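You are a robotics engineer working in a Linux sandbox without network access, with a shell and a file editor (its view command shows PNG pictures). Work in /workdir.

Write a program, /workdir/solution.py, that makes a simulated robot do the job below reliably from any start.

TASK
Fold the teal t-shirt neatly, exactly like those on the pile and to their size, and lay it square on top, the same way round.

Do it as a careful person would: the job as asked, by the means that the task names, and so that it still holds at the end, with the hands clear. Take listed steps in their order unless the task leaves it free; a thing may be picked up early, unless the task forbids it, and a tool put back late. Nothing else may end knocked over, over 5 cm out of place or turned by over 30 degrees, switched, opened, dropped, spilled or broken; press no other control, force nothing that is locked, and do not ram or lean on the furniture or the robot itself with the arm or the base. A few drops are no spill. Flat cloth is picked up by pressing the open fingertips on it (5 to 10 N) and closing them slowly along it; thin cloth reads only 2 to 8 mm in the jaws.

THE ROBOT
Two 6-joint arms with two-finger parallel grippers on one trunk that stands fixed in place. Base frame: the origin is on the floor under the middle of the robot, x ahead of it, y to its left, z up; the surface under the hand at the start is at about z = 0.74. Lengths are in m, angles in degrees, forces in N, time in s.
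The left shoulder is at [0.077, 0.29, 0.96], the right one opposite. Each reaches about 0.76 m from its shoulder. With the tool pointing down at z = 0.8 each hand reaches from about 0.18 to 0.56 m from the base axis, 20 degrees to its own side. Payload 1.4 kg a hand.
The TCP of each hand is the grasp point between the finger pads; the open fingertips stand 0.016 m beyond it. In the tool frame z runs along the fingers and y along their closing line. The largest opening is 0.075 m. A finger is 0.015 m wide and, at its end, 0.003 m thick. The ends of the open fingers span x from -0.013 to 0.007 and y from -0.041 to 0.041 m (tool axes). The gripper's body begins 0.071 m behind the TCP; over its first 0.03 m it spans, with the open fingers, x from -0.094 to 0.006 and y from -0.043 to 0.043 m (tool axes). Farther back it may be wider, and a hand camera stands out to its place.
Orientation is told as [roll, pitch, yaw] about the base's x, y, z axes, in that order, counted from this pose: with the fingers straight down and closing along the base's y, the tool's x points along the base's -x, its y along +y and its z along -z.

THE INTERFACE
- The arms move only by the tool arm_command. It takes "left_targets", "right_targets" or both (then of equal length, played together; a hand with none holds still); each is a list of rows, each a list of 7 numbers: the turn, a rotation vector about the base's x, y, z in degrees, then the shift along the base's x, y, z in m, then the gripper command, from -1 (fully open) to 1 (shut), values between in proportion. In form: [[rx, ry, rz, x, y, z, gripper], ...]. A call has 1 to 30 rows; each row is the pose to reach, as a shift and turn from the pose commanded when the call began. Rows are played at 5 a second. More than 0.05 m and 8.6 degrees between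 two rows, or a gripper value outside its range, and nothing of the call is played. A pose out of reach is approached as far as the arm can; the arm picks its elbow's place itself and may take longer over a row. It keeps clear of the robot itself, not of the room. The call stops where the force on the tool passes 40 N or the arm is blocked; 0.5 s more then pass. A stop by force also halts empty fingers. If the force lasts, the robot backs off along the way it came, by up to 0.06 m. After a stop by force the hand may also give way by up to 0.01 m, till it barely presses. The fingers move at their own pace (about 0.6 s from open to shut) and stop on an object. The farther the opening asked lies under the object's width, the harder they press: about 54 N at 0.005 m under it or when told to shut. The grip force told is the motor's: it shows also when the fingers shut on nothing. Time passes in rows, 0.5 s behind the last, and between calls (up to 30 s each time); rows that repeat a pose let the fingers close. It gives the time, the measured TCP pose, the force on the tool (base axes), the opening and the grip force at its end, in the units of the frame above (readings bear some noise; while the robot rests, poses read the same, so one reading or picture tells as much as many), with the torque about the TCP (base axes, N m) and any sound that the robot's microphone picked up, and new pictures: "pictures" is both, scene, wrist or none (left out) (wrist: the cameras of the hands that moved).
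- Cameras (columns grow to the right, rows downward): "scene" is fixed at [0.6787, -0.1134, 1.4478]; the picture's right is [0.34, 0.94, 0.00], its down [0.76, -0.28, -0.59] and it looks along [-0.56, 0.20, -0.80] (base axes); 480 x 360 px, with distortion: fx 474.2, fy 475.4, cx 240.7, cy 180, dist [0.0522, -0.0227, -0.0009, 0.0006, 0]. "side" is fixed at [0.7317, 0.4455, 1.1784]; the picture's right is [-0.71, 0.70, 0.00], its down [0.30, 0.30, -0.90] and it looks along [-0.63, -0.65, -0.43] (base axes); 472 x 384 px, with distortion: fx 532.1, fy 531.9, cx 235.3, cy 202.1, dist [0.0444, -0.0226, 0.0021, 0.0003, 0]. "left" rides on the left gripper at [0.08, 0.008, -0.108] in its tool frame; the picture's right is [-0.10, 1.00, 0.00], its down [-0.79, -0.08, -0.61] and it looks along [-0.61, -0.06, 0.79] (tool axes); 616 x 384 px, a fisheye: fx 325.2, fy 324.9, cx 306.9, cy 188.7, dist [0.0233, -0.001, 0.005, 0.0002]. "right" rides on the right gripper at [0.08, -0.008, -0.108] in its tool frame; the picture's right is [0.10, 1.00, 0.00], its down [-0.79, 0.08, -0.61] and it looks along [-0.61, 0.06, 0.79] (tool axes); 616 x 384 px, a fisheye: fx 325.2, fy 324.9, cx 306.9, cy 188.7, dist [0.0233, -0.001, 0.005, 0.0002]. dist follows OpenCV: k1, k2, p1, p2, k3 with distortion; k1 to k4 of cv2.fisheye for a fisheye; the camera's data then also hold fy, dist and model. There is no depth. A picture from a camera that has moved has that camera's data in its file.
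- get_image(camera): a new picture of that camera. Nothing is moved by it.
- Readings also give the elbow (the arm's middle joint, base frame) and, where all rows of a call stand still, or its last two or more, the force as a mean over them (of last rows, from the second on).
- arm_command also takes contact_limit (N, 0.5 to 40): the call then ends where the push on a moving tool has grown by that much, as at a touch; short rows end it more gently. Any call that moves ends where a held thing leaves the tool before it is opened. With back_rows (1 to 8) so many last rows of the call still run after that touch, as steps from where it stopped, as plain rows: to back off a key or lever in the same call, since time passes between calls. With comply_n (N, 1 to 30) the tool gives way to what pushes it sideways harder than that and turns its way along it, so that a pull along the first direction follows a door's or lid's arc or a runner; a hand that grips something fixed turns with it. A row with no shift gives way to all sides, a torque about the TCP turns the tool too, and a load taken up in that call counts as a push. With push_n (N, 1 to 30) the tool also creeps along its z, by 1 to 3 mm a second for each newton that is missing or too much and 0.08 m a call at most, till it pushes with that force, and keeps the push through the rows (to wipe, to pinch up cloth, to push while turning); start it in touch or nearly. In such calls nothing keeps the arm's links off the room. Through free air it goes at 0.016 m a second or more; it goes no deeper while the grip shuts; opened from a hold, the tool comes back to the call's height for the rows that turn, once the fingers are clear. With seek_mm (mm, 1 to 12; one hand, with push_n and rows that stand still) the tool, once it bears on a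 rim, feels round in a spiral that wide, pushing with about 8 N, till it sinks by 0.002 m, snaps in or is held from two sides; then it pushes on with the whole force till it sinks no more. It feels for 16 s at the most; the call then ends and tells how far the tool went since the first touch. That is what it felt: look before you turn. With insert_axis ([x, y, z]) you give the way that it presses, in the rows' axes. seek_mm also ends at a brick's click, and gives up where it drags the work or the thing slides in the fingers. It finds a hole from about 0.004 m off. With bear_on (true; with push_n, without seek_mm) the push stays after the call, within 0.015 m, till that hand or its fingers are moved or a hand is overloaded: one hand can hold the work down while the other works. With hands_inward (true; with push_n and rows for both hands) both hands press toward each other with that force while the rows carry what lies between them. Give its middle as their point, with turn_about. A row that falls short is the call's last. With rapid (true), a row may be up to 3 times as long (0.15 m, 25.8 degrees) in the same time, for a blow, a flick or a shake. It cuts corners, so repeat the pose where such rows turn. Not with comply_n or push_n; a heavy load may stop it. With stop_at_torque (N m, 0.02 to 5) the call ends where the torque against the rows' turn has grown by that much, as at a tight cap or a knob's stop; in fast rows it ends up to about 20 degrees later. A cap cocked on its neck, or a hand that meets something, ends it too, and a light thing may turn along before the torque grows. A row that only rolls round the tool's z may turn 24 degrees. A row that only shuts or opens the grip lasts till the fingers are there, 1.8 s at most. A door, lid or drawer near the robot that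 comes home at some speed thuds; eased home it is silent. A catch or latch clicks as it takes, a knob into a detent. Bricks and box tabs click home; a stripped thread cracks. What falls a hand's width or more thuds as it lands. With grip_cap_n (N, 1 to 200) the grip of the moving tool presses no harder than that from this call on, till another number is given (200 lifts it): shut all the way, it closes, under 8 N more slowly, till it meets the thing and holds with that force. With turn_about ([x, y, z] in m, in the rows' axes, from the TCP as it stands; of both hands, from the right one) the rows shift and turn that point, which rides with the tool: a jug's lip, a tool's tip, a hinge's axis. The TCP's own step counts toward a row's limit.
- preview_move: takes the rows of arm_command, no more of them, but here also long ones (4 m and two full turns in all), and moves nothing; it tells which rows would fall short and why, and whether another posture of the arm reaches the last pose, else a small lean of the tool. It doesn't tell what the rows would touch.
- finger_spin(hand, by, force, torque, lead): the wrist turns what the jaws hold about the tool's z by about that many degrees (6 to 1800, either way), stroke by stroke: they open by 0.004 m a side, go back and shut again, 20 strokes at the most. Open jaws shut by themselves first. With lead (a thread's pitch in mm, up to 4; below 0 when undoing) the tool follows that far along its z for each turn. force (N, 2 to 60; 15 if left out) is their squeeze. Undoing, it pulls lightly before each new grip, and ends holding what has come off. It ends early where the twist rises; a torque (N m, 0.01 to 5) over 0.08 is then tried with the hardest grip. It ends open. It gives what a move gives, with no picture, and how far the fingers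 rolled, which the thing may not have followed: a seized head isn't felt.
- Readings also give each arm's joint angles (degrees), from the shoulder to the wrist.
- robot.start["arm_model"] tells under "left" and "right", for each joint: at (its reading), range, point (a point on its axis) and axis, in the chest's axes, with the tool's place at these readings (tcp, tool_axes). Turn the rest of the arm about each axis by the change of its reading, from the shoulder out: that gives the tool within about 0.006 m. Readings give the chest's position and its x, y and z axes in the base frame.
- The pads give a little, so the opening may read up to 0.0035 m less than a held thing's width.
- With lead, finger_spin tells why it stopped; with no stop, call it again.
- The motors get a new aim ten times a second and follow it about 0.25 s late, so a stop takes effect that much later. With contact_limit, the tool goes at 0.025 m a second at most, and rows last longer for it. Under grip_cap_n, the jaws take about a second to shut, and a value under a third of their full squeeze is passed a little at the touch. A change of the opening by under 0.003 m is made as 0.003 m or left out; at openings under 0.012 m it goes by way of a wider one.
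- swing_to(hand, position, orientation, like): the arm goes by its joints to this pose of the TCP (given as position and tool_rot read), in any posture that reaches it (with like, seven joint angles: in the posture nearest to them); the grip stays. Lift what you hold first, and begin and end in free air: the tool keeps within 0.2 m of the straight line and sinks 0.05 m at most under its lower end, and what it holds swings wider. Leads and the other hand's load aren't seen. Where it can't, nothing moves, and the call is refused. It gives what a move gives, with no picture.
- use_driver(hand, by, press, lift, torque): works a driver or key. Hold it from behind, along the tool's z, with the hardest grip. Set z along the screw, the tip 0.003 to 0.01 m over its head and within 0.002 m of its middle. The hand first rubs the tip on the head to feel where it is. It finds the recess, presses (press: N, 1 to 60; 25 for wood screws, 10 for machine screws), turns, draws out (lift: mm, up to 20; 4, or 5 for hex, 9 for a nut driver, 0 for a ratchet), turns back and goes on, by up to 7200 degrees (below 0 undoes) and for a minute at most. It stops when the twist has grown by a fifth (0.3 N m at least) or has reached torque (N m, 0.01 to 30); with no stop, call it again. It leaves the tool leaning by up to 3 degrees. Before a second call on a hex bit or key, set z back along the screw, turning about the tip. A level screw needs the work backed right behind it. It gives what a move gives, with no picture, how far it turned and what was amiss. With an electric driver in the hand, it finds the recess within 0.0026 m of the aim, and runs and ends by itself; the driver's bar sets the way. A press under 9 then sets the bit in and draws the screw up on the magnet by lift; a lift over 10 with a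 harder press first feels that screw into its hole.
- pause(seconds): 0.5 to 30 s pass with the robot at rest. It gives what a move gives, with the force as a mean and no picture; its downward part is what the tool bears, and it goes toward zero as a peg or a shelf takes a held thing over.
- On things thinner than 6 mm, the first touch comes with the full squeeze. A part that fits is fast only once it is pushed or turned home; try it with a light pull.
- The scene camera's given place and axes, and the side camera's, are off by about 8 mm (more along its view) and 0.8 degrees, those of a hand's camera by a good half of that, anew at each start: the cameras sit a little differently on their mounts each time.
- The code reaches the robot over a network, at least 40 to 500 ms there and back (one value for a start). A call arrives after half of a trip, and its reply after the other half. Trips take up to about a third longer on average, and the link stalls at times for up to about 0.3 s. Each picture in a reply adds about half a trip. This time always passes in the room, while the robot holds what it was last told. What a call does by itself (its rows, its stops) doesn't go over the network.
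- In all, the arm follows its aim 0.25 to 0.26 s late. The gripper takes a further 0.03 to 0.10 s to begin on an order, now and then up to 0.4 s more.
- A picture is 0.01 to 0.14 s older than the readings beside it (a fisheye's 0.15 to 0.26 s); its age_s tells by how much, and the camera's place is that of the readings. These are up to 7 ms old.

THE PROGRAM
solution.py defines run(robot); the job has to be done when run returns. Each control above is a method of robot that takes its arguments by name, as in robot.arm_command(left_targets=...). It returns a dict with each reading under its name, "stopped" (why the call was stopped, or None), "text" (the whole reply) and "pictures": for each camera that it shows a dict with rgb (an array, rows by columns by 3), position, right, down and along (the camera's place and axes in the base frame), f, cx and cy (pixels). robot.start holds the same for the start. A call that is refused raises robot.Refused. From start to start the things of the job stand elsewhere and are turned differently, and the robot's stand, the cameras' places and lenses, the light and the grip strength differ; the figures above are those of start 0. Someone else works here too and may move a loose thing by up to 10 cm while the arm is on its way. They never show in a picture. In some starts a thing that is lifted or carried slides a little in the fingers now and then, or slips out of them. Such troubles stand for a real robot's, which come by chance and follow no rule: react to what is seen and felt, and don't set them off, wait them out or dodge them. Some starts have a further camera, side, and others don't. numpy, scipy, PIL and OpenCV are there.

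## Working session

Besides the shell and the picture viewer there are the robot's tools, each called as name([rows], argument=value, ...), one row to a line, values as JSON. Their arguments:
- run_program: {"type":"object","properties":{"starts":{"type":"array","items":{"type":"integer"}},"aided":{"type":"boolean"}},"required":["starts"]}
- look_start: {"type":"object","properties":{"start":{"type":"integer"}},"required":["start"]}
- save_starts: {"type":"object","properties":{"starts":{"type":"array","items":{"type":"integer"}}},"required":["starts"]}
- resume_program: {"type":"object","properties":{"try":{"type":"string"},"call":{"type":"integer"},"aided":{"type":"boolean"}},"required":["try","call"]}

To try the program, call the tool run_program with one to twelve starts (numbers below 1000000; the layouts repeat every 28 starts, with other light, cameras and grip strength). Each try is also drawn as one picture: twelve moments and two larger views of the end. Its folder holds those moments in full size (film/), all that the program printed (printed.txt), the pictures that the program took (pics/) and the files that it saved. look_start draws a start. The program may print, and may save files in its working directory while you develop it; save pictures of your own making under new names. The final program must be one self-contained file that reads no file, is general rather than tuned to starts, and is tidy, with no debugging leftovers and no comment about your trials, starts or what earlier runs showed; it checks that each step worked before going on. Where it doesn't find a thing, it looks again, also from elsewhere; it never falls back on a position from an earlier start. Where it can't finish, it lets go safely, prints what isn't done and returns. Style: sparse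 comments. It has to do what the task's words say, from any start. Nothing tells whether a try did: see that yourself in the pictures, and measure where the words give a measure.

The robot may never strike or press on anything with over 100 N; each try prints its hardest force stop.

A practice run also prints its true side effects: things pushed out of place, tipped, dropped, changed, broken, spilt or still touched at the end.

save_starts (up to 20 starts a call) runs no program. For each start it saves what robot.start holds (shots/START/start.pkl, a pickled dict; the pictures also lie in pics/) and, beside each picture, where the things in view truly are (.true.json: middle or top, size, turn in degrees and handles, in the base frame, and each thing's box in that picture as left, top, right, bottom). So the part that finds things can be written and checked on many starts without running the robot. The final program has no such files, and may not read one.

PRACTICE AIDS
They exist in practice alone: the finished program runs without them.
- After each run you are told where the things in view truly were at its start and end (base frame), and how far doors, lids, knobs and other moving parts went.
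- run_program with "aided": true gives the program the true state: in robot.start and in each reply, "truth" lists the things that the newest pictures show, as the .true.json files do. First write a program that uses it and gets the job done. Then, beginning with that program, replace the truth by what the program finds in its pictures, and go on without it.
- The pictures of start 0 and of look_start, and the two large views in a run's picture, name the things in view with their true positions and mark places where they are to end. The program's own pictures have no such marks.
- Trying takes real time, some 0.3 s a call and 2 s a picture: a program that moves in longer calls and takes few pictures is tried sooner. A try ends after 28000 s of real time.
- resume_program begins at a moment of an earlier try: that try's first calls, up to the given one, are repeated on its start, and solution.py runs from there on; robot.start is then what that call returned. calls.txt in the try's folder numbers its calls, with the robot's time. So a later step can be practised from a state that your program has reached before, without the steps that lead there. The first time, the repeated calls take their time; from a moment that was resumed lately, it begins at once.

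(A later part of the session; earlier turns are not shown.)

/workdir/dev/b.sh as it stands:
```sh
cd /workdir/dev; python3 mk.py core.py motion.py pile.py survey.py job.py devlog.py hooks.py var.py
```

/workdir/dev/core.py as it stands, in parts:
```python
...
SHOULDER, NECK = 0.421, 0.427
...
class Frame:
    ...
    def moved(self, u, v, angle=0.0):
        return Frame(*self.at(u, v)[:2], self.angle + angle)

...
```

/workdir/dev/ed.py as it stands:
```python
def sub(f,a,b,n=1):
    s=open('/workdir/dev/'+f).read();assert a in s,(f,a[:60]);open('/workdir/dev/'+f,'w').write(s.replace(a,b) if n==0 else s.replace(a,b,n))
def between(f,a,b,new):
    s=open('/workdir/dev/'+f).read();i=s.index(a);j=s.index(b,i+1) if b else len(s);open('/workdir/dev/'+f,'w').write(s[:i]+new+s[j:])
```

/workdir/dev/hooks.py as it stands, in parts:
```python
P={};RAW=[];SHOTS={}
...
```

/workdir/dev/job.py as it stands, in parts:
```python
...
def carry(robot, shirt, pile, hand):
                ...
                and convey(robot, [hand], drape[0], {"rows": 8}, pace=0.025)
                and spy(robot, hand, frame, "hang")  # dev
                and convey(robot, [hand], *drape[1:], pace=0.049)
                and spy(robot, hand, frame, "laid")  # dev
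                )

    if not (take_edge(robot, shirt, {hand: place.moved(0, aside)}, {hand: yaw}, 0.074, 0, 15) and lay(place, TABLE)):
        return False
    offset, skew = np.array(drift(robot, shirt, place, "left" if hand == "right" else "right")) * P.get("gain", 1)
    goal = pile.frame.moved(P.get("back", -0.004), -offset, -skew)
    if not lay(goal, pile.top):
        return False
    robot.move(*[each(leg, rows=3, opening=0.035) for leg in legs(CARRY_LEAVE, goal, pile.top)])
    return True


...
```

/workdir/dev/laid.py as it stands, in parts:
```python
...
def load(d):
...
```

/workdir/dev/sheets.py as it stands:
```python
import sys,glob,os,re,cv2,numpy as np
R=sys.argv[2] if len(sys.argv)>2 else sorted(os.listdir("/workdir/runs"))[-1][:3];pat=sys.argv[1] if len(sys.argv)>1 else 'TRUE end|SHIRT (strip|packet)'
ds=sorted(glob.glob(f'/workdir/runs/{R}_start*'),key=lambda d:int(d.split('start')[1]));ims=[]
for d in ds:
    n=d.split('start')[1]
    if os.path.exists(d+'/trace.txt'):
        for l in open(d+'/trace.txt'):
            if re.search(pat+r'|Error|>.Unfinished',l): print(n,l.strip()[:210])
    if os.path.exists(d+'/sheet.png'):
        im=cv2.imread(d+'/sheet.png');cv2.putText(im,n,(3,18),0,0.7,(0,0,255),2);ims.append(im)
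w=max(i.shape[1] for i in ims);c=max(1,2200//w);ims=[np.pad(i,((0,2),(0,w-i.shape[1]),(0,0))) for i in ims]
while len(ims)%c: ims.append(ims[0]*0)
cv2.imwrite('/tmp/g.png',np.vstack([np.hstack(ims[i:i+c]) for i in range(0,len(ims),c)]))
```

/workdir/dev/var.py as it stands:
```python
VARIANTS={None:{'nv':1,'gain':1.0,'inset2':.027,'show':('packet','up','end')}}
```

```bash
cd /workdir/dev; python3 score.py 039; grep -h "PILE err" ../runs/039_*/trace.txt ../runs/040_*/trace.txt | head -30; cat piles.txt; tail -3 ../runs/039_start*/solution.py 2>/dev/null | head -5; ls ../runs/039_start2 ../runs/040_start2
```

```text
   3 neck  87   7 hd   3 pr   2 wid 139 155 over -10 -22 fold -117 hem   7 th 46 dr -3. 0.9 off 0.005  
   4 neck  94   0 hd   1 pr   0 wid 150 189 over   4  -4 fold -107 hem -11 th 40 dr 2. -1.0 off 0.008  
  11 neck 108 -19 hd  -5 pr  -4 wid 163 205 over  -6  22 fold -102 hem  -9 th 42 dr -8. -2.2 off 0.025  
  15 neck 105  15 hd   2 pr   2 wid 154 177 over   0 -12 fold -113 hem   0 th 49 dr -1. 1.1 off 0.008  
  19 neck  96  -1 hd   2 pr  -2 wid 149 190 over   8  -8 fold -111 hem  -2 th 37 dr -8. 3.3 off 0.008  
  21 neck 103 -21 hd  -3 pr  -8 wid 157 196 over  -6  14 fold -111 hem  -7 th 40 dr 1. -6.1 off 0.033 [-3. -1.] Unfinished: the shirt lies 3 cm out of line with the pile
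  24 neck  94 -30 hd  -5 pr -10 wid 151 214 over  -2  28 fold -117 hem  16 th 41 dr 8. -7.2 off 0.038  Unfinished: the shirt lies 4 cm out of line with the pile
  25 neck 110   1 hd   4 pr   0 wid 164 204 over  16   0 fold -108 hem  -9 th 37 dr -5. -0.4 off 0.016  
mean neck  99.6 -6.0 hd -0.2 pr -2.5 wid 153 191 over   0   2 fold -110 hem  -1 th 41
sd   neck   7.5 14.5 hd  3.6 pr  4.2 wid   7  17 over   8  16 fold    4 hem   8 th  3
> PILE err [-14. -10.] -2.3 [212. 182.] 0.792
> PILE err [-10.  -3.] 0.4 [207. 180.] 0.796
> PILE err [-9. -1.] 1.2 [206. 178.] 0.8
> PILE err [ 1. -5.] 0.6 [206. 179.] 0.798
> PILE err [ 1. -0.] 0.7 [209. 181.] 0.794
> PILE err [-4.  2.] 1.2 [208. 180.] 0.796
> PILE err [-0. -2.] 1.0 [206. 180.] 0.798
> PILE err [-9.  2.] 0.9 [210. 180.] 0.792
> PILE err [-10.  -9.] -0.3 [211. 183.] 0.792
> PILE err [-13.  -8.] -0.2 [213. 187.] 0.792
> PILE err [-10.  -0.] 1.2 [206. 178.] 0.8
> PILE err [ 4. -2.] 0.7 [207. 180.] 0.802
> PILE err [-2. -6.] 0.6 [206. 179.] 0.798
> PILE err [-2.  1.] 0.9 [203. 177.] 0.8
> PILE err [ 1. -0.] 0.7 [209. 181.] 0.794
> PILE err [-2.  1.] 0.2 [209. 181.] 0.794
> PILE err [-0.  1.] 1.1 [208. 175.] 0.798
> PILE err [-3. -5.] 0.6 [207. 181.] 0.796
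> PILE err [-9.  2.] 0.9 [210. 181.] 0.792
> PILE err [1. 2.] 1.7 [206. 178.] 0.796
0(.368,-.428,-64) 1(.385,-.306,-118) 2(.562,-.273,-106) 3(.345,-.4,-115) 4(.398,-.348,-78) 5(.334,-.321,-74) 6(.525,-.467,-84) 7(.432,-.331,-116) 8(.505,-.303,-98) 9(.523,-.334,-98) 10(.34,-.431,-76) 11(.4,-.312,-107) 12(.416,-.481,-84) 13(.479,-.452,-64) 14(.459,-.471,-96) 15(.399,-.346,-87) 16(.559,-.318,-67) 17(.407,-.444,-76) 18(.435,-.43,-65) 19(.295,-.397,-90) 20(.356,-.314,-99) 21(.482,-.425,-104) 22(.488,-.308,-85) 23(.377,-.344,-91) 24(.476,-.351,-117) 25(.469,-.533,-109) 26(.401,-.319,-110) 27(.453,-.531,-67)../runs/040_start2:
calls.txt
errors.pkl
film
film.png
log.pkl
pics
printed.txt
sheet.png
solution.py
trace.txtls: cannot access '../runs/039_start2': No such file or directory
```

```bash
cd /workdir/dev; cat > /tmp/t.py <<'E'
import pickle,glob,sys
for d in sorted(glob.glob('/workdir/runs/040_start*'))[:12]:
    L=pickle.load(open(d+'/log.pkl','rb'))
    for _,_,r in L[::-1]:
        t=[t for t in r.get('truth') or [] if t['name']=='teal t-shirt']
        if t: break
    print(d[-7:],{k:v for k,v in t[0].items() if k not in('box','corners','own_corners','name')})
print(t[0]); print([x for x in r['truth'] if x['name']!='teal t-shirt'])
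E
python3 /tmp/t.py; cat ../runs/040_start2/printed.txt | head -30; tail -3 ../runs/040_start2/calls.txt
```

```text
start11 {'centre': [0.388, -0.305, 0.819], 'top_z': 0.848, 'lies_open': 0.26, 'neck': [0.497, -0.331, 0.804]}
start16 {'centre': [0.547, -0.301, 0.819], 'top_z': 0.844, 'lies_open': 0.29, 'neck': [0.669, -0.268, 0.814]}
start19 {'centre': [0.279, -0.39, 0.816], 'top_z': 0.845, 'lies_open': 0.24, 'neck': [0.383, -0.384, 0.819]}
_start2 {'centre': [0.563, -0.275, 0.819], 'top_z': 0.842, 'lies_open': 0.28, 'neck': [0.67, -0.292, 0.803]}
start21 {'centre': [0.481, -0.41, 0.815], 'top_z': 0.836, 'lies_open': 0.27, 'neck': [0.587, -0.434, 0.816]}
start22 {'centre': [0.472, -0.309, 0.818], 'top_z': 0.844, 'lies_open': 0.24, 'neck': [0.58, -0.303, 0.816]}
start24 {'centre': [0.471, -0.346, 0.819], 'top_z': 0.848, 'lies_open': 0.26, 'neck': [0.569, -0.397, 0.823]}
start25 {'centre': [0.469, -0.53, 0.816], 'top_z': 0.835, 'lies_open': 0.27, 'neck': [0.575, -0.563, 0.803]}
start27 {'centre': [0.438, -0.531, 0.819], 'top_z': 0.845, 'lies_open': 0.25, 'neck': [0.532, -0.485, 0.806]}
_start3 {'centre': [0.331, -0.387, 0.819], 'top_z': 0.844, 'lies_open': 0.25, 'neck': [0.434, -0.42, 0.805]}
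_start4 {'centre': [0.385, -0.34, 0.818], 'top_z': 0.842, 'lies_open': 0.27, 'neck': [0.49, -0.314, 0.809]}
_start6 {'centre': [0.52, -0.458, 0.816], 'top_z': 0.837, 'lies_open': 0.27, 'neck': [0.628, -0.449, 0.808]}
{'name': 'teal t-shirt', 'centre': [0.52, -0.458, 0.816], 'corners': [[0.431, -0.553, 0.813], [0.635, -0.539, 0.813], [0.596, -0.346, 0.806], [0.414, -0.399, 0.812]], 'top_z': 0.837, 'own_corners': [[0.618, -0.427, 0.812], [0.619, -0.46, 0.808], [0.553, -0.411, 0.82], [0.587, -0.48, 0.812]], 'lies_open': 0.27, 'neck': [0.628, -0.449, 0.808]}
[{'name': 'folded teal t-shirt', 'centre': [0.525, -0.467, 0.792], 'size': [0.189, 0.229, 0.021], 'yaw': -84.0, 'tilt': 0, 'foot_top_z': [0.782, 0.802]}, {'name': 'folded teal t-shirt', 'centre': [0.538, -0.463, 0.771], 'size': [0.189, 0.229, 0.021], 'yaw': -83.0, 'tilt': 0, 'foot_top_z': [0.758, 0.783]}, {'name': 'folded teal t-shirt', 'centre': [0.531, -0.46, 0.75], 'size': [0.189, 0.229, 0.021], 'yaw': -86.0, 'tilt': 0, 'foot_top_z': [0.738, 0.762]}]
106 315.2 s arm_command
107 319.1 s arm_command
108 319.4 s get_image
```

View /workdir/runs/040_start16/film.png

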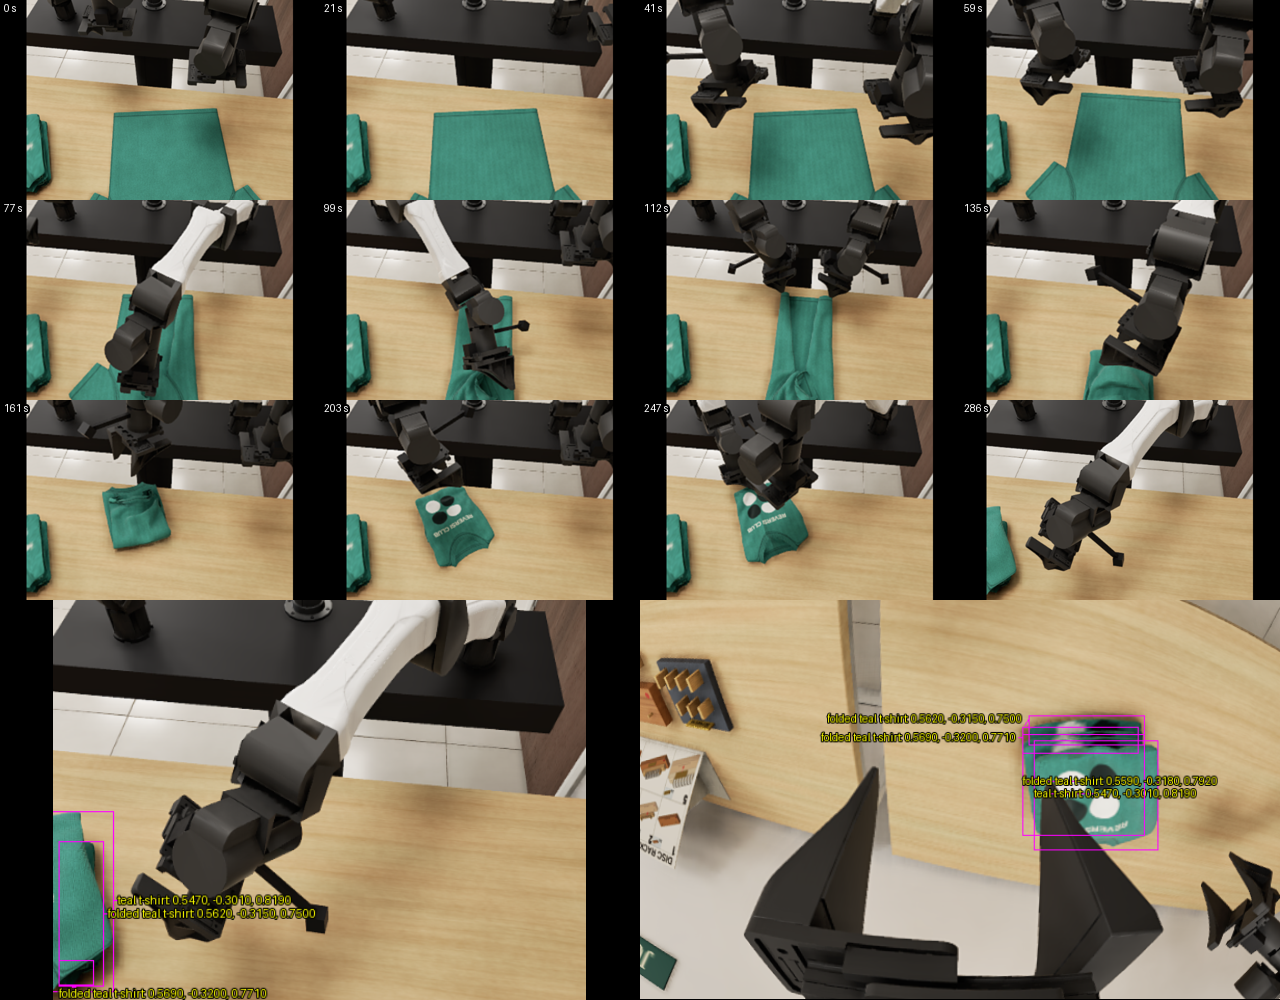

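```bash
cd /workdir/dev; python3 sheets.py 'xxx' 040; python3 -c "
import cv2;print(cv2.imread('/tmp/g.png').shape)"
```

```text
(1048, 2106, 3)
```

View /tmp/g.png

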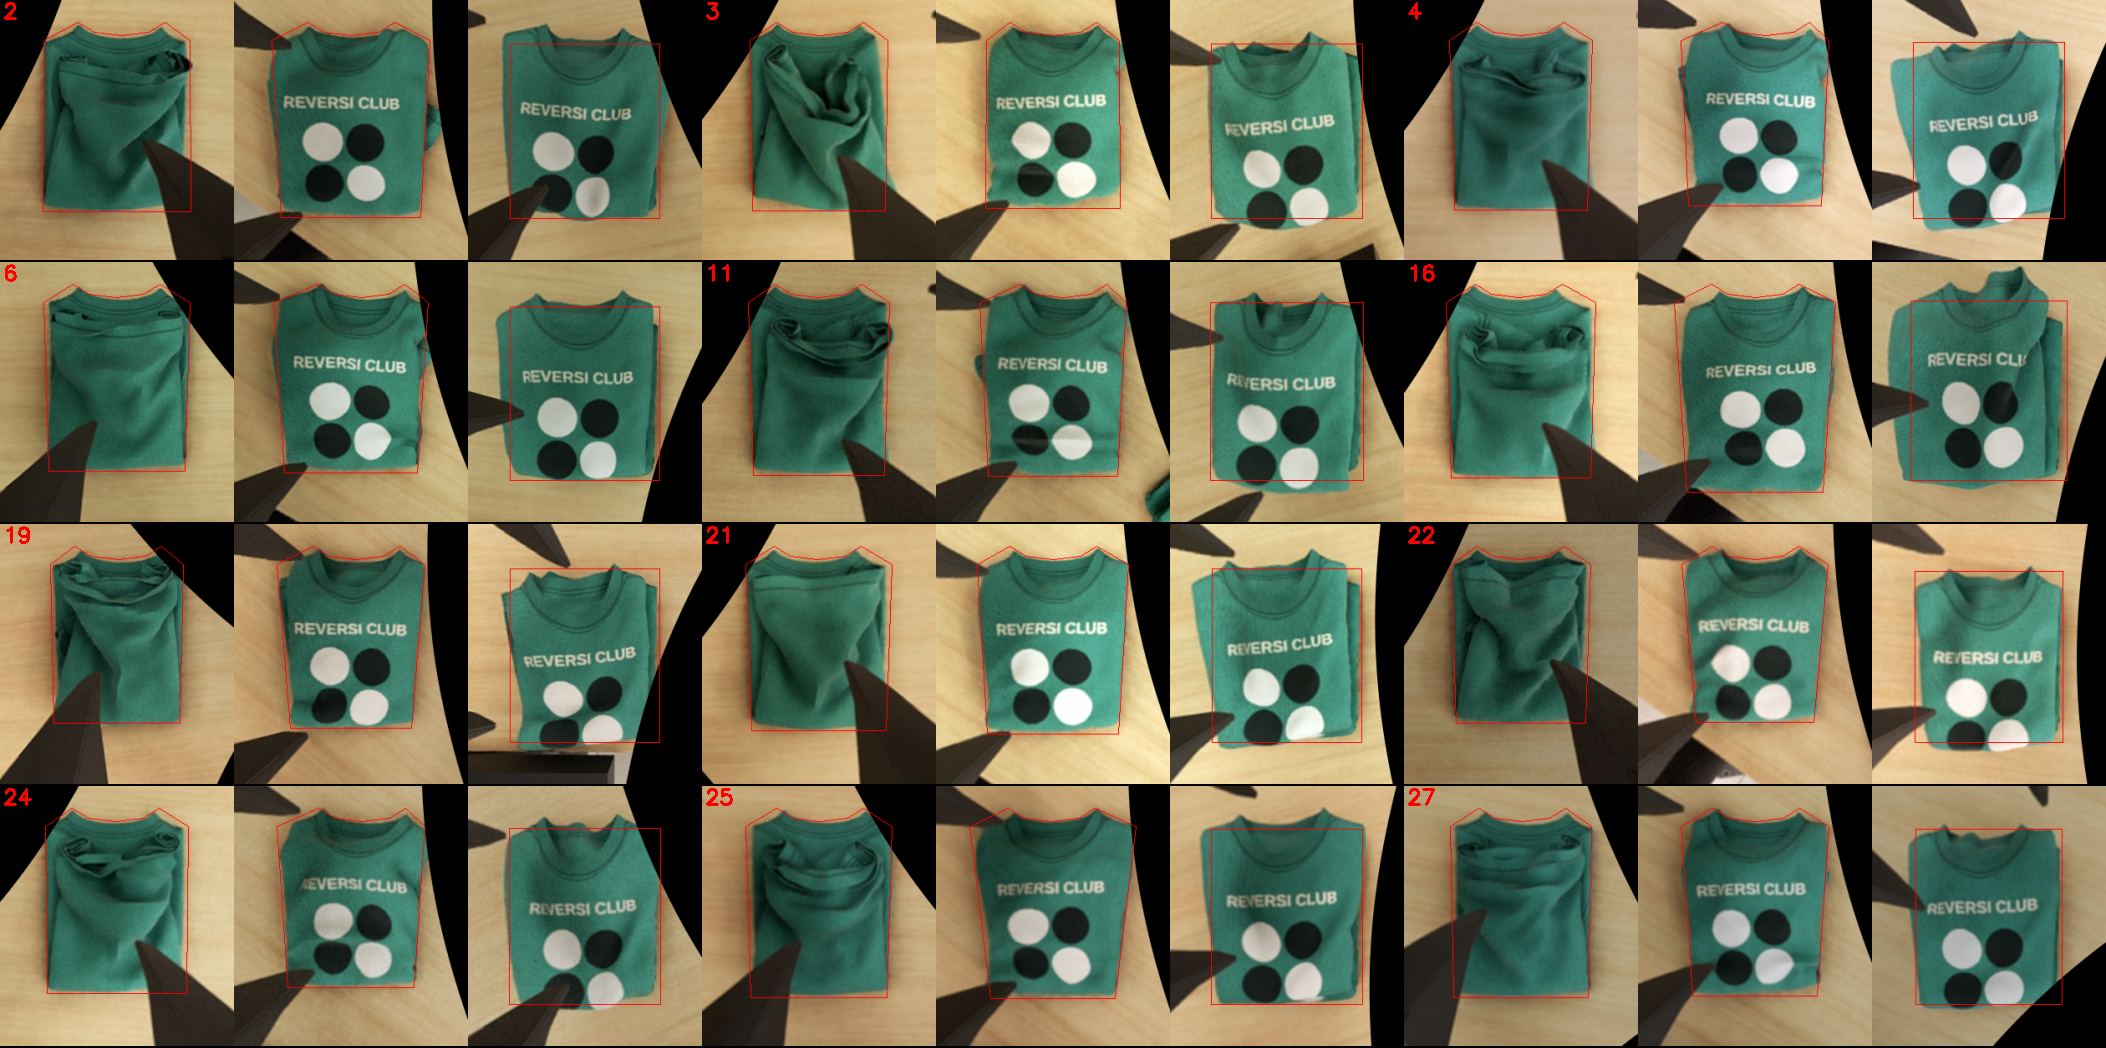

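```bash
cd /workdir/dev; for s in 16 2 25; do echo == $s; awk '/> pick right/{n++} n>=2' ../runs/040_start$s/trace.txt | cut -c1-200 | grep -v "^> TRUE\|stages" | head -40; done
```

```text
== 16
> pick right 15 0
#79 arm_command t=220.5 wall 2  | r n10 [0.309, -0.076, 0.834] F[4, 1, -1] w75.0 g0
#80 arm_command t=221.5 wall 2  | r n2 [0.309, -0.076, 0.833] F[1, 1, 0] w75.0 g0
> still 0.0
#81 arm_command t=225.3 wall 19  | r n15 [0.333, -0.061, 0.756] F[-2, 0, 3] w4.6 g54
> tilts -90 [60, 60, 55, 45, 40, 35]
#82 arm_command t=229.3 wall 36  | r n16 [0.36, -0.04, 1.014] F[0, 0, -2] w4.3 g53
#83 arm_command t=233.2 wall 31  | r n16 [0.514, 0.066, 0.969] F[-3, -2, -1] w4.3 g54
#84 arm_command t=235.8 wall 28  | r n10 [0.309, -0.078, 0.773] F[1, 0, -2] w4.3 g54
#85 arm_command t=240.1 wall 40  | l n18 [0.431, 0.019, 0.974] F[-3, 3, -2] w74.5 g0
#86 arm_command t=241.2 wall 10  | l n2 [0.43, 0.019, 0.974] F[-3, 3, -1] w74.5 g0
#87 arm_command t=246.8 wall 49  | l n24 [0.412, -0.007, 0.97] F[4, -3, 1] w74.5 g0
#88 arm_command t=247.9 wall 11  | l n2 [0.412, -0.007, 0.97] F[4, -2, 1] w74.5 g0
#89 arm_command t=250.9 wall 30  | l n11 [0.311, 0.306, 0.988] F[4, 1, 2] w74.5 g0
> DRIFT [-13.  -5.] -4.5 [195.  87.  95. -20.] [195.  82.  96.  -0.]
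> tilts -90 [60, 60, 55, 45, 40, 35]
#90 arm_command t=254.3 wall 34  | r n13 [0.361, -0.04, 1.012] F[0, 0, -2] w4.3 g54
#91 arm_command t=259.8 wall 46  | r n24 [0.688, -0.231, 1.034] F[2, -1, 1] w4.3 g54
#92 arm_command t=262.5 wall 33  | r n10 [0.467, -0.34, 0.829] F[3, 0, -1] w4.3 g54
#93 arm_command t=265.0 wall 22  | r n9 [0.437, -0.355, 0.921] F[-2, 1, -2] w35.4 g0
#94 arm_command t=270.0 wall 3  | r n21 [0.549, -0.34, 1.013] F[-9, -1, -3] w75.0 g0
#95 arm_command t=271.1 wall 2  | r n2 [0.55, -0.34, 1.014] F[-3, -1, -2] w75.0 g0
#96 arm_command t=276.9 wall 5  | r n24 [0.554, -0.304, 1.019] F[2, -1, 2] w75.0 g0
#97 arm_command t=277.9 wall 2  | r n2 [0.554, -0.304, 1.019] F[1, 0, 1] w75.0 g0
#98 arm_command t=281.9 wall 3  | r n15 [0.311, -0.487, 1.064] F[4, -3, 4] w75.0 g0
#99 arm_command t=285.6 wall 3  | l n15 [0.567, -0.064, 0.899] F[-8, 4, -1] w74.5 g0
#100 get_image t=None wall 1 
      ! taken
> PILEF [0.45222851380666884, -0.3718249954022475] 0.39722896642899647 [0.21336322827343693, 0.18703295885378152] 0.792
> PILE err [-13.  -8.] -0.2 [213. 187.] 0.792
> CHECK 0.93 0.042 [22. -5.] -2.0 0.026
== 2
> pick right 15 0
#86 arm_command t=249.3 wall 4  | r n21 [0.447, -0.125, 0.923] F[3, 2, 2] w75.0 g0
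#87 arm_command t=254.3 wall 3  | r n21 [0.34, -0.06, 0.84] F[1, 0, 0] w75.0 g0
#88 arm_command t=255.5 wall 2  | r n2 [0.341, -0.059, 0.84] F[1, 1, 0] w75.0 g0
> still 0.0
#89 arm_command t=259.4 wall 33  | r n15 [0.368, -0.038, 0.764] F[-2, -2, 6] w7.0 g13
> tilts 90 [60, 60, 55, 45, 40, 35]
#90 arm_command t=263.4 wall 42  | r n16 [0.379, -0.033, 1.04] F[0, 1, -2] w6.2 g10
#91 arm_command t=267.4 wall 31  | r n16 [0.531, 0.081, 0.999] F[-4, -3, -1] w6.2 g10
#92 arm_command t=270.2 wall 29  | r n10 [0.343, -0.057, 0.777] F[1, 2, -3] w6.1 g8
#93 arm_command t=274.4 wall 41  | l n17 [0.466, 0.048, 0.97] F[1, -2, 1] w75.0 g0
#94 arm_command t=275.6 wall 15  | l n2 [0.466, 0.047, 0.969] F[0, 0, 0] w75.0 g0
#95 arm_command t=281.3 wall 50  | l n24 [0.443, 0.014, 0.96] F[0, -1, 0] w75.0 g0
#96 arm_command t=282.5 wall 11  | l n2 [0.443, 0.014, 0.96] F[2, -1, 1] w75.0 g0
#97 arm_command t=285.6 wall 27  | l n11 [0.316, 0.303, 0.99] F[4, -2, 1] w75.0 g0
> DRIFT [-7. -4.] -0.7 [211.  87. 102.   5.] [211.  83.  94.  -0.]
> tilts 90 [60, 60, 55, 45, 40, 35]
#98 arm_command t=289.0 wall 34  | r n13 [0.378, -0.032, 1.041] F[0, 0, -2] w6.1 g9
#99 arm_command t=294.8 wall 44  | r n25 [0.706, -0.298, 1.063] F[-4, -1, -2] w6.0 g8
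#100 arm_command t=297.6 wall 22  | r n10 [0.479, -0.253, 0.842] F[3, 1, -1] w5.9 g8
#101 arm_command t=300.3 wall 13  | r n9 [0.442, -0.251, 0.94] F[-3, 0, -2] w34.8 g0
#102 arm_command t=302.9 wall 1  | r n9 [0.553, -0.286, 1.038] F[-7, -1, -4] w74.8 g0
#103 arm_command t=304.0 wall 2  | r n2 [0.552, -0.285, 1.038] F[-1, -1, -2] w74.8 g0
#104 arm_command t=310.1 wall 3  | r n24 [0.547, -0.253, 1.025] F[8, 0, 3] w74.8 g0
#105 arm_command t=311.2 wall 2  | r n2 [0.547, -0.253, 1.024] F[6, 0, 2] w74.8 g0
#106 arm_command t=315.2 wall 2  | r n15 [0.294, -0.503, 1.069] F[4, -1, 2] w74.8 g0
#107 arm_command t=319.1 wall 2  | l n15 [0.586, -0.014, 0.877] F[6, -2, 1] w75.0 g0
#108 get_image t=None wall 1 
      ! taken
> PILEF [0.4619474331399265, -0.2563733655665346] -0.1974097259962836 [0.20700601245414887, 0.1799995065175942] 0.802
> PILE err [ 4. -2.] 0.7 [207. 180.] 0.802
> CHECK 0.95 0.036 [14.  1.] -6.0 0.026
== 25
> pick right 15 0
#79 arm_command t=229.8 wall 2  | r n13 [0.314, -0.067, 0.837] F[4, 2, -1] w75.1 g0
#80 arm_command t=230.9 wall 2  | r n2 [0.314, -0.068, 0.837] F[0, 1, -1] w75.1 g0
> still 0.0
#81 arm_command t=234.9 wall 26  | r n15 [0.343, -0.048, 0.761] F[-1, -1, 6] w6.7 g22
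> tilts -90 [60, 60, 55, 45, 40, 35]
#82 arm_command t=238.8 wall 45  | r n16 [0.356, -0.036, 1.027] F[1, 0, -2] w6.4 g19
#83 arm_command t=242.8 wall 35  | r n16 [0.511, 0.075, 0.989] F[-2, -2, 0] w6.4 g20
#84 arm_command t=245.8 wall 28  | r n10 [0.318, -0.067, 0.771] F[0, 1, -1] w6.4 g20
#85 arm_command t=250.1 wall 40  | l n18 [0.441, 0.024, 0.97] F[-5, 6, -2] w74.5 g0
#86 arm_command t=251.3 wall 12  | l n2 [0.441, 0.024, 0.971] F[-3, 4, -2] w74.5 g0
#87 arm_command t=257.1 wall 62  | l n24 [0.418, -0.004, 0.965] F[-6, 4, -3] w74.5 g0
#88 arm_command t=258.3 wall 12  | l n2 [0.419, -0.004, 0.966] F[-3, 1, 0] w74.5 g0
#89 arm_command t=261.4 wall 30  | l n11 [0.326, 0.299, 0.991] F[3, -2, 2] w74.5 g0
> DRIFT [-6. -2.] 0.2 [216.  78.  96.   1.] [216.  74. 100.   1.]
> tilts -90 [60, 60, 55, 45, 40, 35]
#90 arm_command t=264.9 wall 34  | r n13 [0.36, -0.037, 1.028] F[0, -1, -2] w6.4 g19
#91 arm_command t=268.8 wall 32  | r n16 [0.527, -0.39, 1.04] F[-3, 1, -2] w6.4 g19
#92 arm_command t=272.8 wall 28  | r n16 [0.616, -0.57, 1.048] F[-2, 1, 0] w6.4 g19
#93 arm_command t=275.5 wall 24  | r n10 [0.389, -0.503, 0.829] F[4, -2, -2] w6.1 g18
#94 arm_command t=278.1 wall 14  | r n9 [0.35, -0.485, 0.926] F[-2, 0, -2] w34.5 g0
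#95 arm_command t=283.5 wall 2  | r n23 [0.452, -0.546, 1.029] F[1, 0, 0] w74.5 g0
#96 arm_command t=284.7 wall 2  | r n2 [0.452, -0.546, 1.029] F[-3, 1, -1] w74.5 g0
#97 arm_command t=290.6 wall 3  | r n24 [0.468, -0.513, 1.018] F[6, -4, 2] w74.5 g0
#98 arm_command t=291.7 wall 2  | r n2 [0.468, -0.513, 1.018] F[4, -3, 2] w74.5 g0
#99 arm_command t=296.2 wall 3  | r n17 [0.296, -0.502, 1.069] F[-1, 1, -1] w74.5 g0
#100 arm_command t=299.9 wall 2  | l n14 [0.487, -0.156, 0.885] F[-9, 6, -1] w74.5 g0
#101 get_image t=None wall 1 
      ! taken
> PILEF [0.3657071337338512, -0.4979405297103164] -0.31060258173720884 [0.2087218603336611, 0.18139890144475676] 0.794
> PILE err [-2.  1.] 0.2 [209. 181.] 0.794
> CHECK 0.95 0.036 [10.  2.] 2.0 0.014
```

```bash
cd /workdir/dev; cat > /tmp/t.py <<'E'
import re,glob,numpy as np
A=[]
for d in sorted(glob.glob('/workdir/runs/03[789]_start*')+glob.glob('/workdir/runs/040_start*')):
    T=open(d+'/trace.txt').read();m=re.search(r'TRUE end top (\S+) c (\[.*?\]) neck (\[.*?\]) cor (\[\[.*?\]\]) own (\[\[.*?\]\])',T)
    if not m: continue
    S=re.findall(r'SHIRT packet \[.*?\] \S+ \[(.*?)\]',T);sz=np.array(S[-1].split(),float);s0=np.array(S[0].split(),float)
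    pe=re.search(r'PILE err \[(.*?)\] (\S+) \[(.*?)\] (\S+)',T);e=np.array(pe[1].split(),float);ps=np.array(pe[3].split(),float)
    c=np.array(eval(m[4]),float);o=np.argsort(c[:,0]);nk=eval(m[3]);own=np.array(eval(m[5]))
    dr=re.findall(r'DRIFT \[\s*(\S+)\s+(\S+)\s*\] (\S+)',T)
    row=[nk[0],c[o[:2],0].mean(),427-s0[0],427-sz[0],e[0],e[1],*ps,float(pe[4])*1e3,own[:2,0].mean()-nk[0],float(dr[-1][0]) if dr else 0]
    A.append(row);print(d[14:].ljust(12),np.round(row).astype(int))
A=np.array(A);print(A.mean(0).round(1),A.std(0).round(1));np.set_printoptions(linewidth=200,suppress=True);print(np.corrcoef(A.T).round(2))
E
python3 /tmp/t.py
```

```text
037_start10  [  85 -118  204  206   -4   -6  206  179  798  -12    0]
037_start11  [ 98 -96 205 202 -14 -11 214 184 788   2   0]
037_start16  [  88 -119  201  206   -7   -8  211  183  794  -15    0]
037_start19  [  90 -110  196  196   -9    0  205  177  802   -5    0]
037_start2   [107 -98 204 210  -1  11 207 181 800  -8   0]
037_start20  [  81 -118  203  208  -16   -3  208  180  794  -10    0]
037_start24  [  90 -108  204  206    1    0  208  181  796    4    0]
037_start5   [  89 -123  209  215  -11   -1  209  179  792  -27    0]
037_start6   [ 100 -104  201  206    1    2  206  179  796  -10    0]
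037_start7   [  78 -118  203  205  -14   -8  212  183  792  -12    0]
038_start0   [  93 -116  206  203  -10    1  210  178  794   -8    0]
038_start11  [  93 -110  203  204  -14  -10  213  182  790   -7    0]
038_start15  [ 101 -108  202  202  -10   -3  206  179  796  -10    0]
038_start21  [  94 -110  206  205   -3   -6  205  178  800   -6    0]
038_start22  [  91 -110  204  206   -2    0  205  179  798  -10    0]
038_start23  [  97 -112  209  216   -1    6  208  180  794  -20    0]
038_start24  [  92 -110  205  208    1    1  209  181  794   -8    0]
038_start3   [  99 -106  211  214   -3   -6  207  180  796  -11    0]
038_start4   [  99 -107  203  211   -9    2  210  180  792  -12    0]
038_start6   [  89 -111  199  199  -12    5  207  180  796    4    0]
038_start7   [  93 -110  209  212  -11   -5  211  181  794  -14    0]
038_start9   [ 100 -106  199  203  -12   -7  207  181  794  -10    0]
039_start11  [ 108 -100  208  207  -14  -10  212  182  792  -14   -1]
039_start15  [ 105 -102  204  203  -10   -3  207  180  796  -18   -2]
039_start19  [  96 -110  198  200   -9   -1  206  178  800   -8   -1]
039_start21  [ 103 -105  203  206    1   -5  206  179  798   -8   -7]
039_start24  [ 94 -98 207 208   1   0 209 181 794  -6 -13]
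039_start25  [110 -98 212 208  -4   2 208 180 796 -14  -2]
039_start3   [  87 -111  206  210    0   -2  206  180  798   -4  -17]
039_start4   [  94 -106  210  204   -9    2  210  180  792  -16  -16]
040_start11  [  98 -114  211  212  -10   -9  211  183  792  -36   -8]
040_start16  [ 121 -106  215  232  -13   -8  213  187  792  -54  -13]
040_start19  [  88 -106  195  201  -10    0  206  178  800   -7  -11]
040_start2   [111 -96 209 216   4  -2 207 180 802 -10  -7]
040_start21  [ 104 -104  203  207   -2   -6  206  179  798   -7   -5]
040_start22  [  92 -114  194  194   -2    1  203  177  800    0   -5]
040_start24  [ 104 -101  204  198    1    0  209  181  794   -8    0]
040_start25  [ 112 -102  209  211   -2    1  209  181  794  -14   -6]
040_start27  [  91 -111  209  207    0    1  208  175  798  -12  -12]
040_start3   [  89 -109  209  206   -3   -5  207  181  796    6  -11]
040_start4   [  97 -108  207  203   -9    2  210  181  792  -20   -3]
040_start6   [ 104 -102  206  209    1    2  206  178  796   -8    2]
[  96.5 -107.7  204.9  206.8   -5.9   -2.   208.2  180.1  795.5  -11.
   -3.3] [ 8.7  6.4  4.6  6.3  5.6  4.7  2.5  2.1  3.2 10.1  5.1]
[[ 1.    0.72  0.4   0.42  0.18  0.04  0.11  0.28 -0.02 -0.4  -0.08]
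 [ 0.72  1.    0.17  0.05  0.3   0.12  0.03  0.16  0.07  0.15 -0.15]
 [ 0.4   0.17  1.    0.75  0.1  -0.12  0.46  0.4  -0.39 -0.54 -0.29]
 [ 0.42  0.05  0.75  1.    0.07 -0.11  0.35  0.47 -0.23 -0.69 -0.24]
 [ 0.18  0.3   0.1   0.07  1.    0.43 -0.52 -0.36  0.52  0.27 -0.18]
 [ 0.04  0.12 -0.12 -0.11  0.43  1.   -0.42 -0.45  0.35  0.18  0.02]
 [ 0.11  0.03  0.46  0.35 -0.52 -0.42  1.    0.75 -0.85 -0.41 -0.01]
 [ 0.28  0.16  0.4   0.47 -0.36 -0.45  0.75  1.   -0.66 -0.44 -0.05]
 [-0.02  0.07 -0.39 -0.23  0.52  0.35 -0.85 -0.66  1.    0.34 -0.09]
 [-0.4   0.15 -0.54 -0.69  0.27  0.18 -0.41 -0.44  0.34  1.    0.19]
 [-0.08 -0.15 -0.29 -0.24 -0.18  0.02 -0.01 -0.05 -0.09  0.19  1.  ]]
```

```bash
cd /workdir/dev; python3 sheets.py 'xxx' 038; python3 -c "
import cv2;print(cv2.imread('/tmp/g.png').shape)"; tail -n 8 ../runs/038_start0/solution.py | grep VARIANTS | cut -c1-300
```

```text
4 <run_path>.Unfinished: the shirt lies 4 cm out of line with the pile
24 <run_path>.Unfinished: the shirt lies 3 cm out of line with the pile
(1572, 1560, 3)
VARIANTS={None:{'nv':1,'spy':1,'show':('up','hang','end')}}
```

View /tmp/g.png

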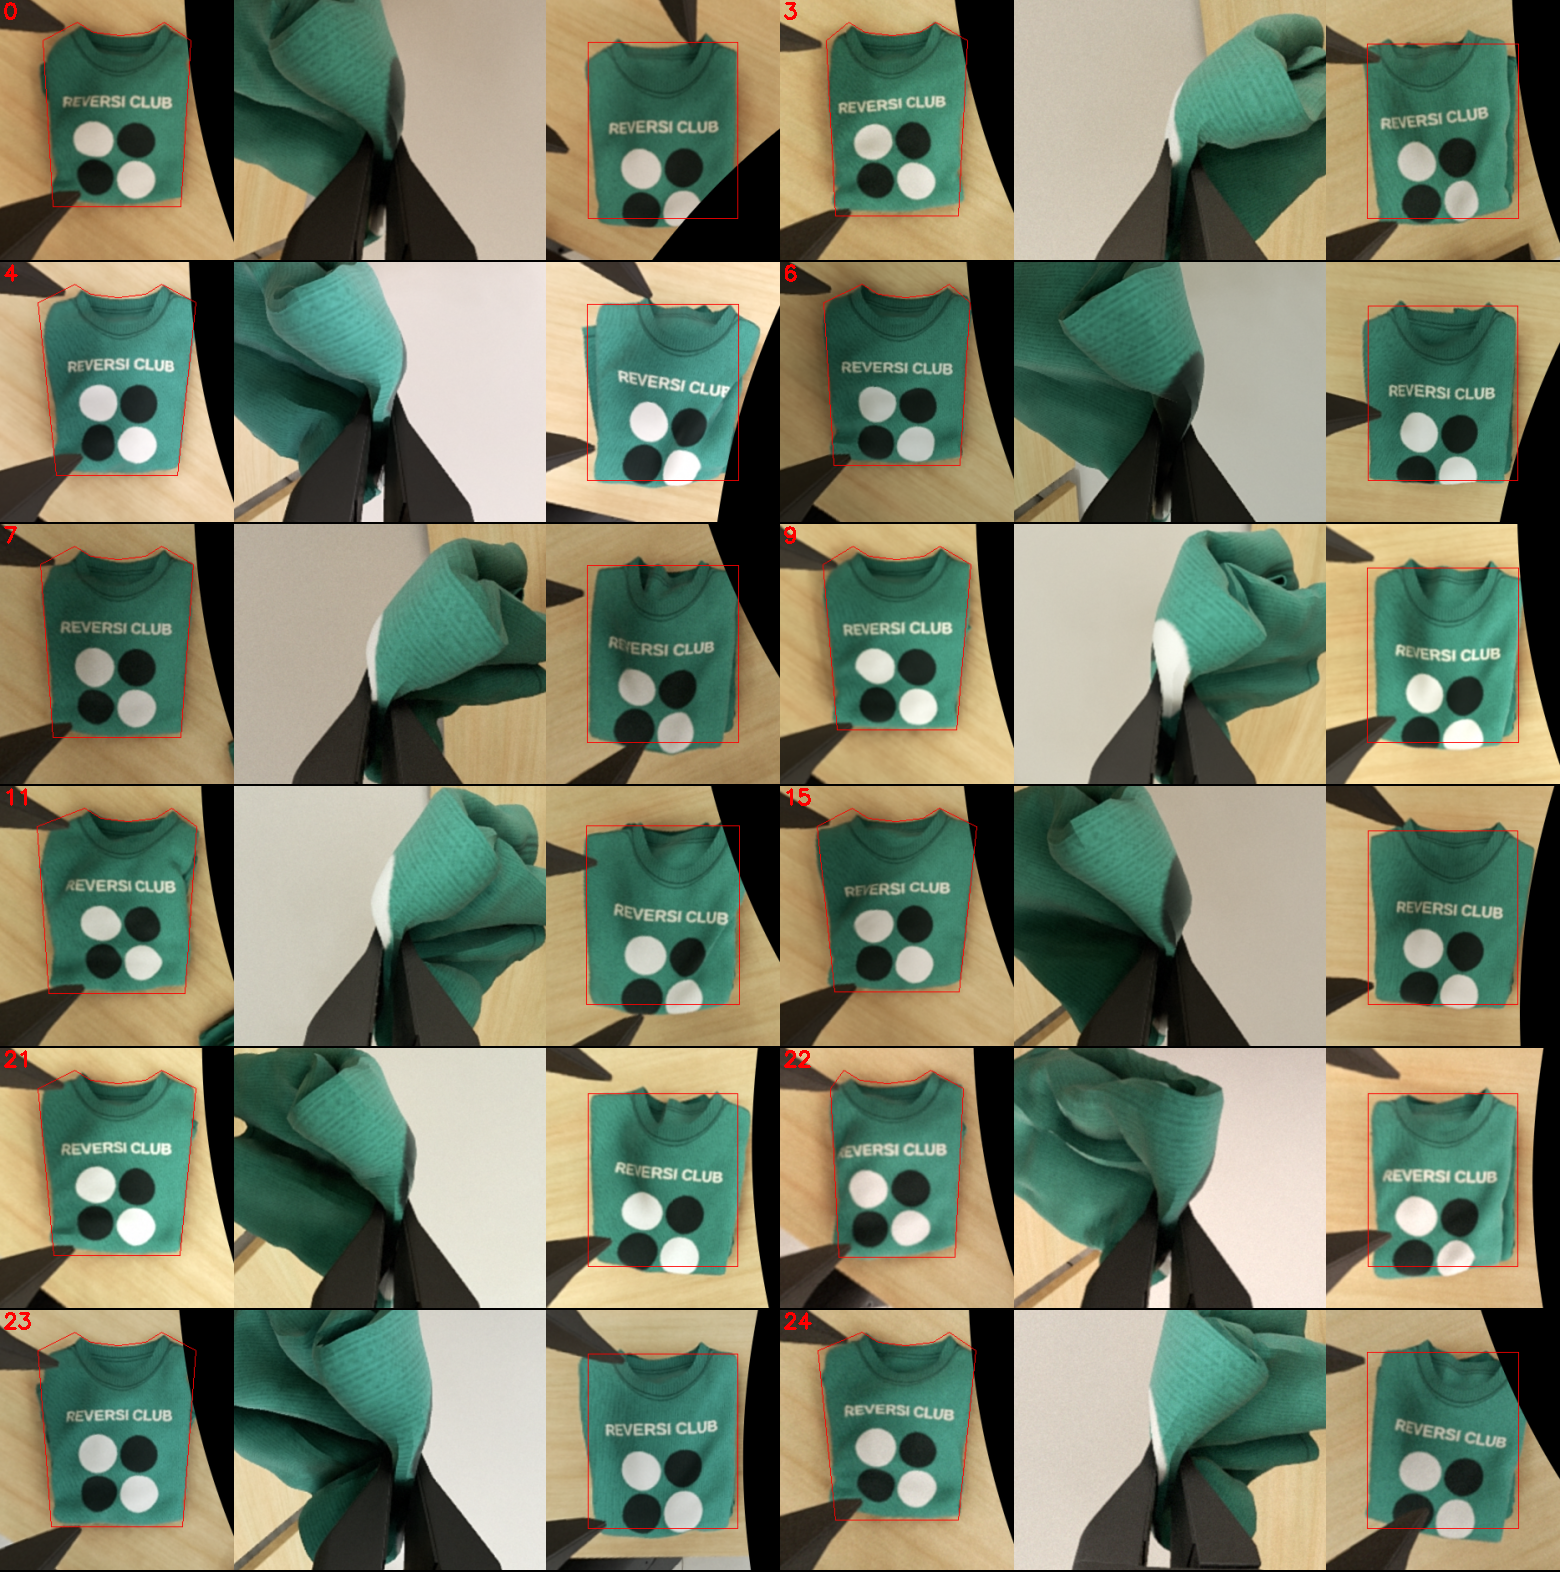

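```bash
cd /workdir/dev; cat > /tmp/e.py <<'E'
from ed import *
sub('job.py','* P.get("gain", 1)\n    goal = pile.frame.moved(P.get("back", -0.004), -offset, -skew)','* P.get("gain", 0.85)\n    goal = pile.frame.moved((pile.size[0] - NECK + crease) / 2 + P.get("back", -0.006), -offset, -skew - P.get("bias", 0.02))')
E
PYTHONPATH=. python3 /tmp/e.py; echo "VARIANTS={None:{'nv':1,'show':('packet','up','end')}}" > var.py; ./b.sh; grep -n "goal = pile" job.py
```

```text
46 keys
333:    goal = pile.frame.moved((pile.size[0] - NECK + crease) / 2 + P.get("back", -0.006), -offset, -skew - P.get("bias", 0.02))
```

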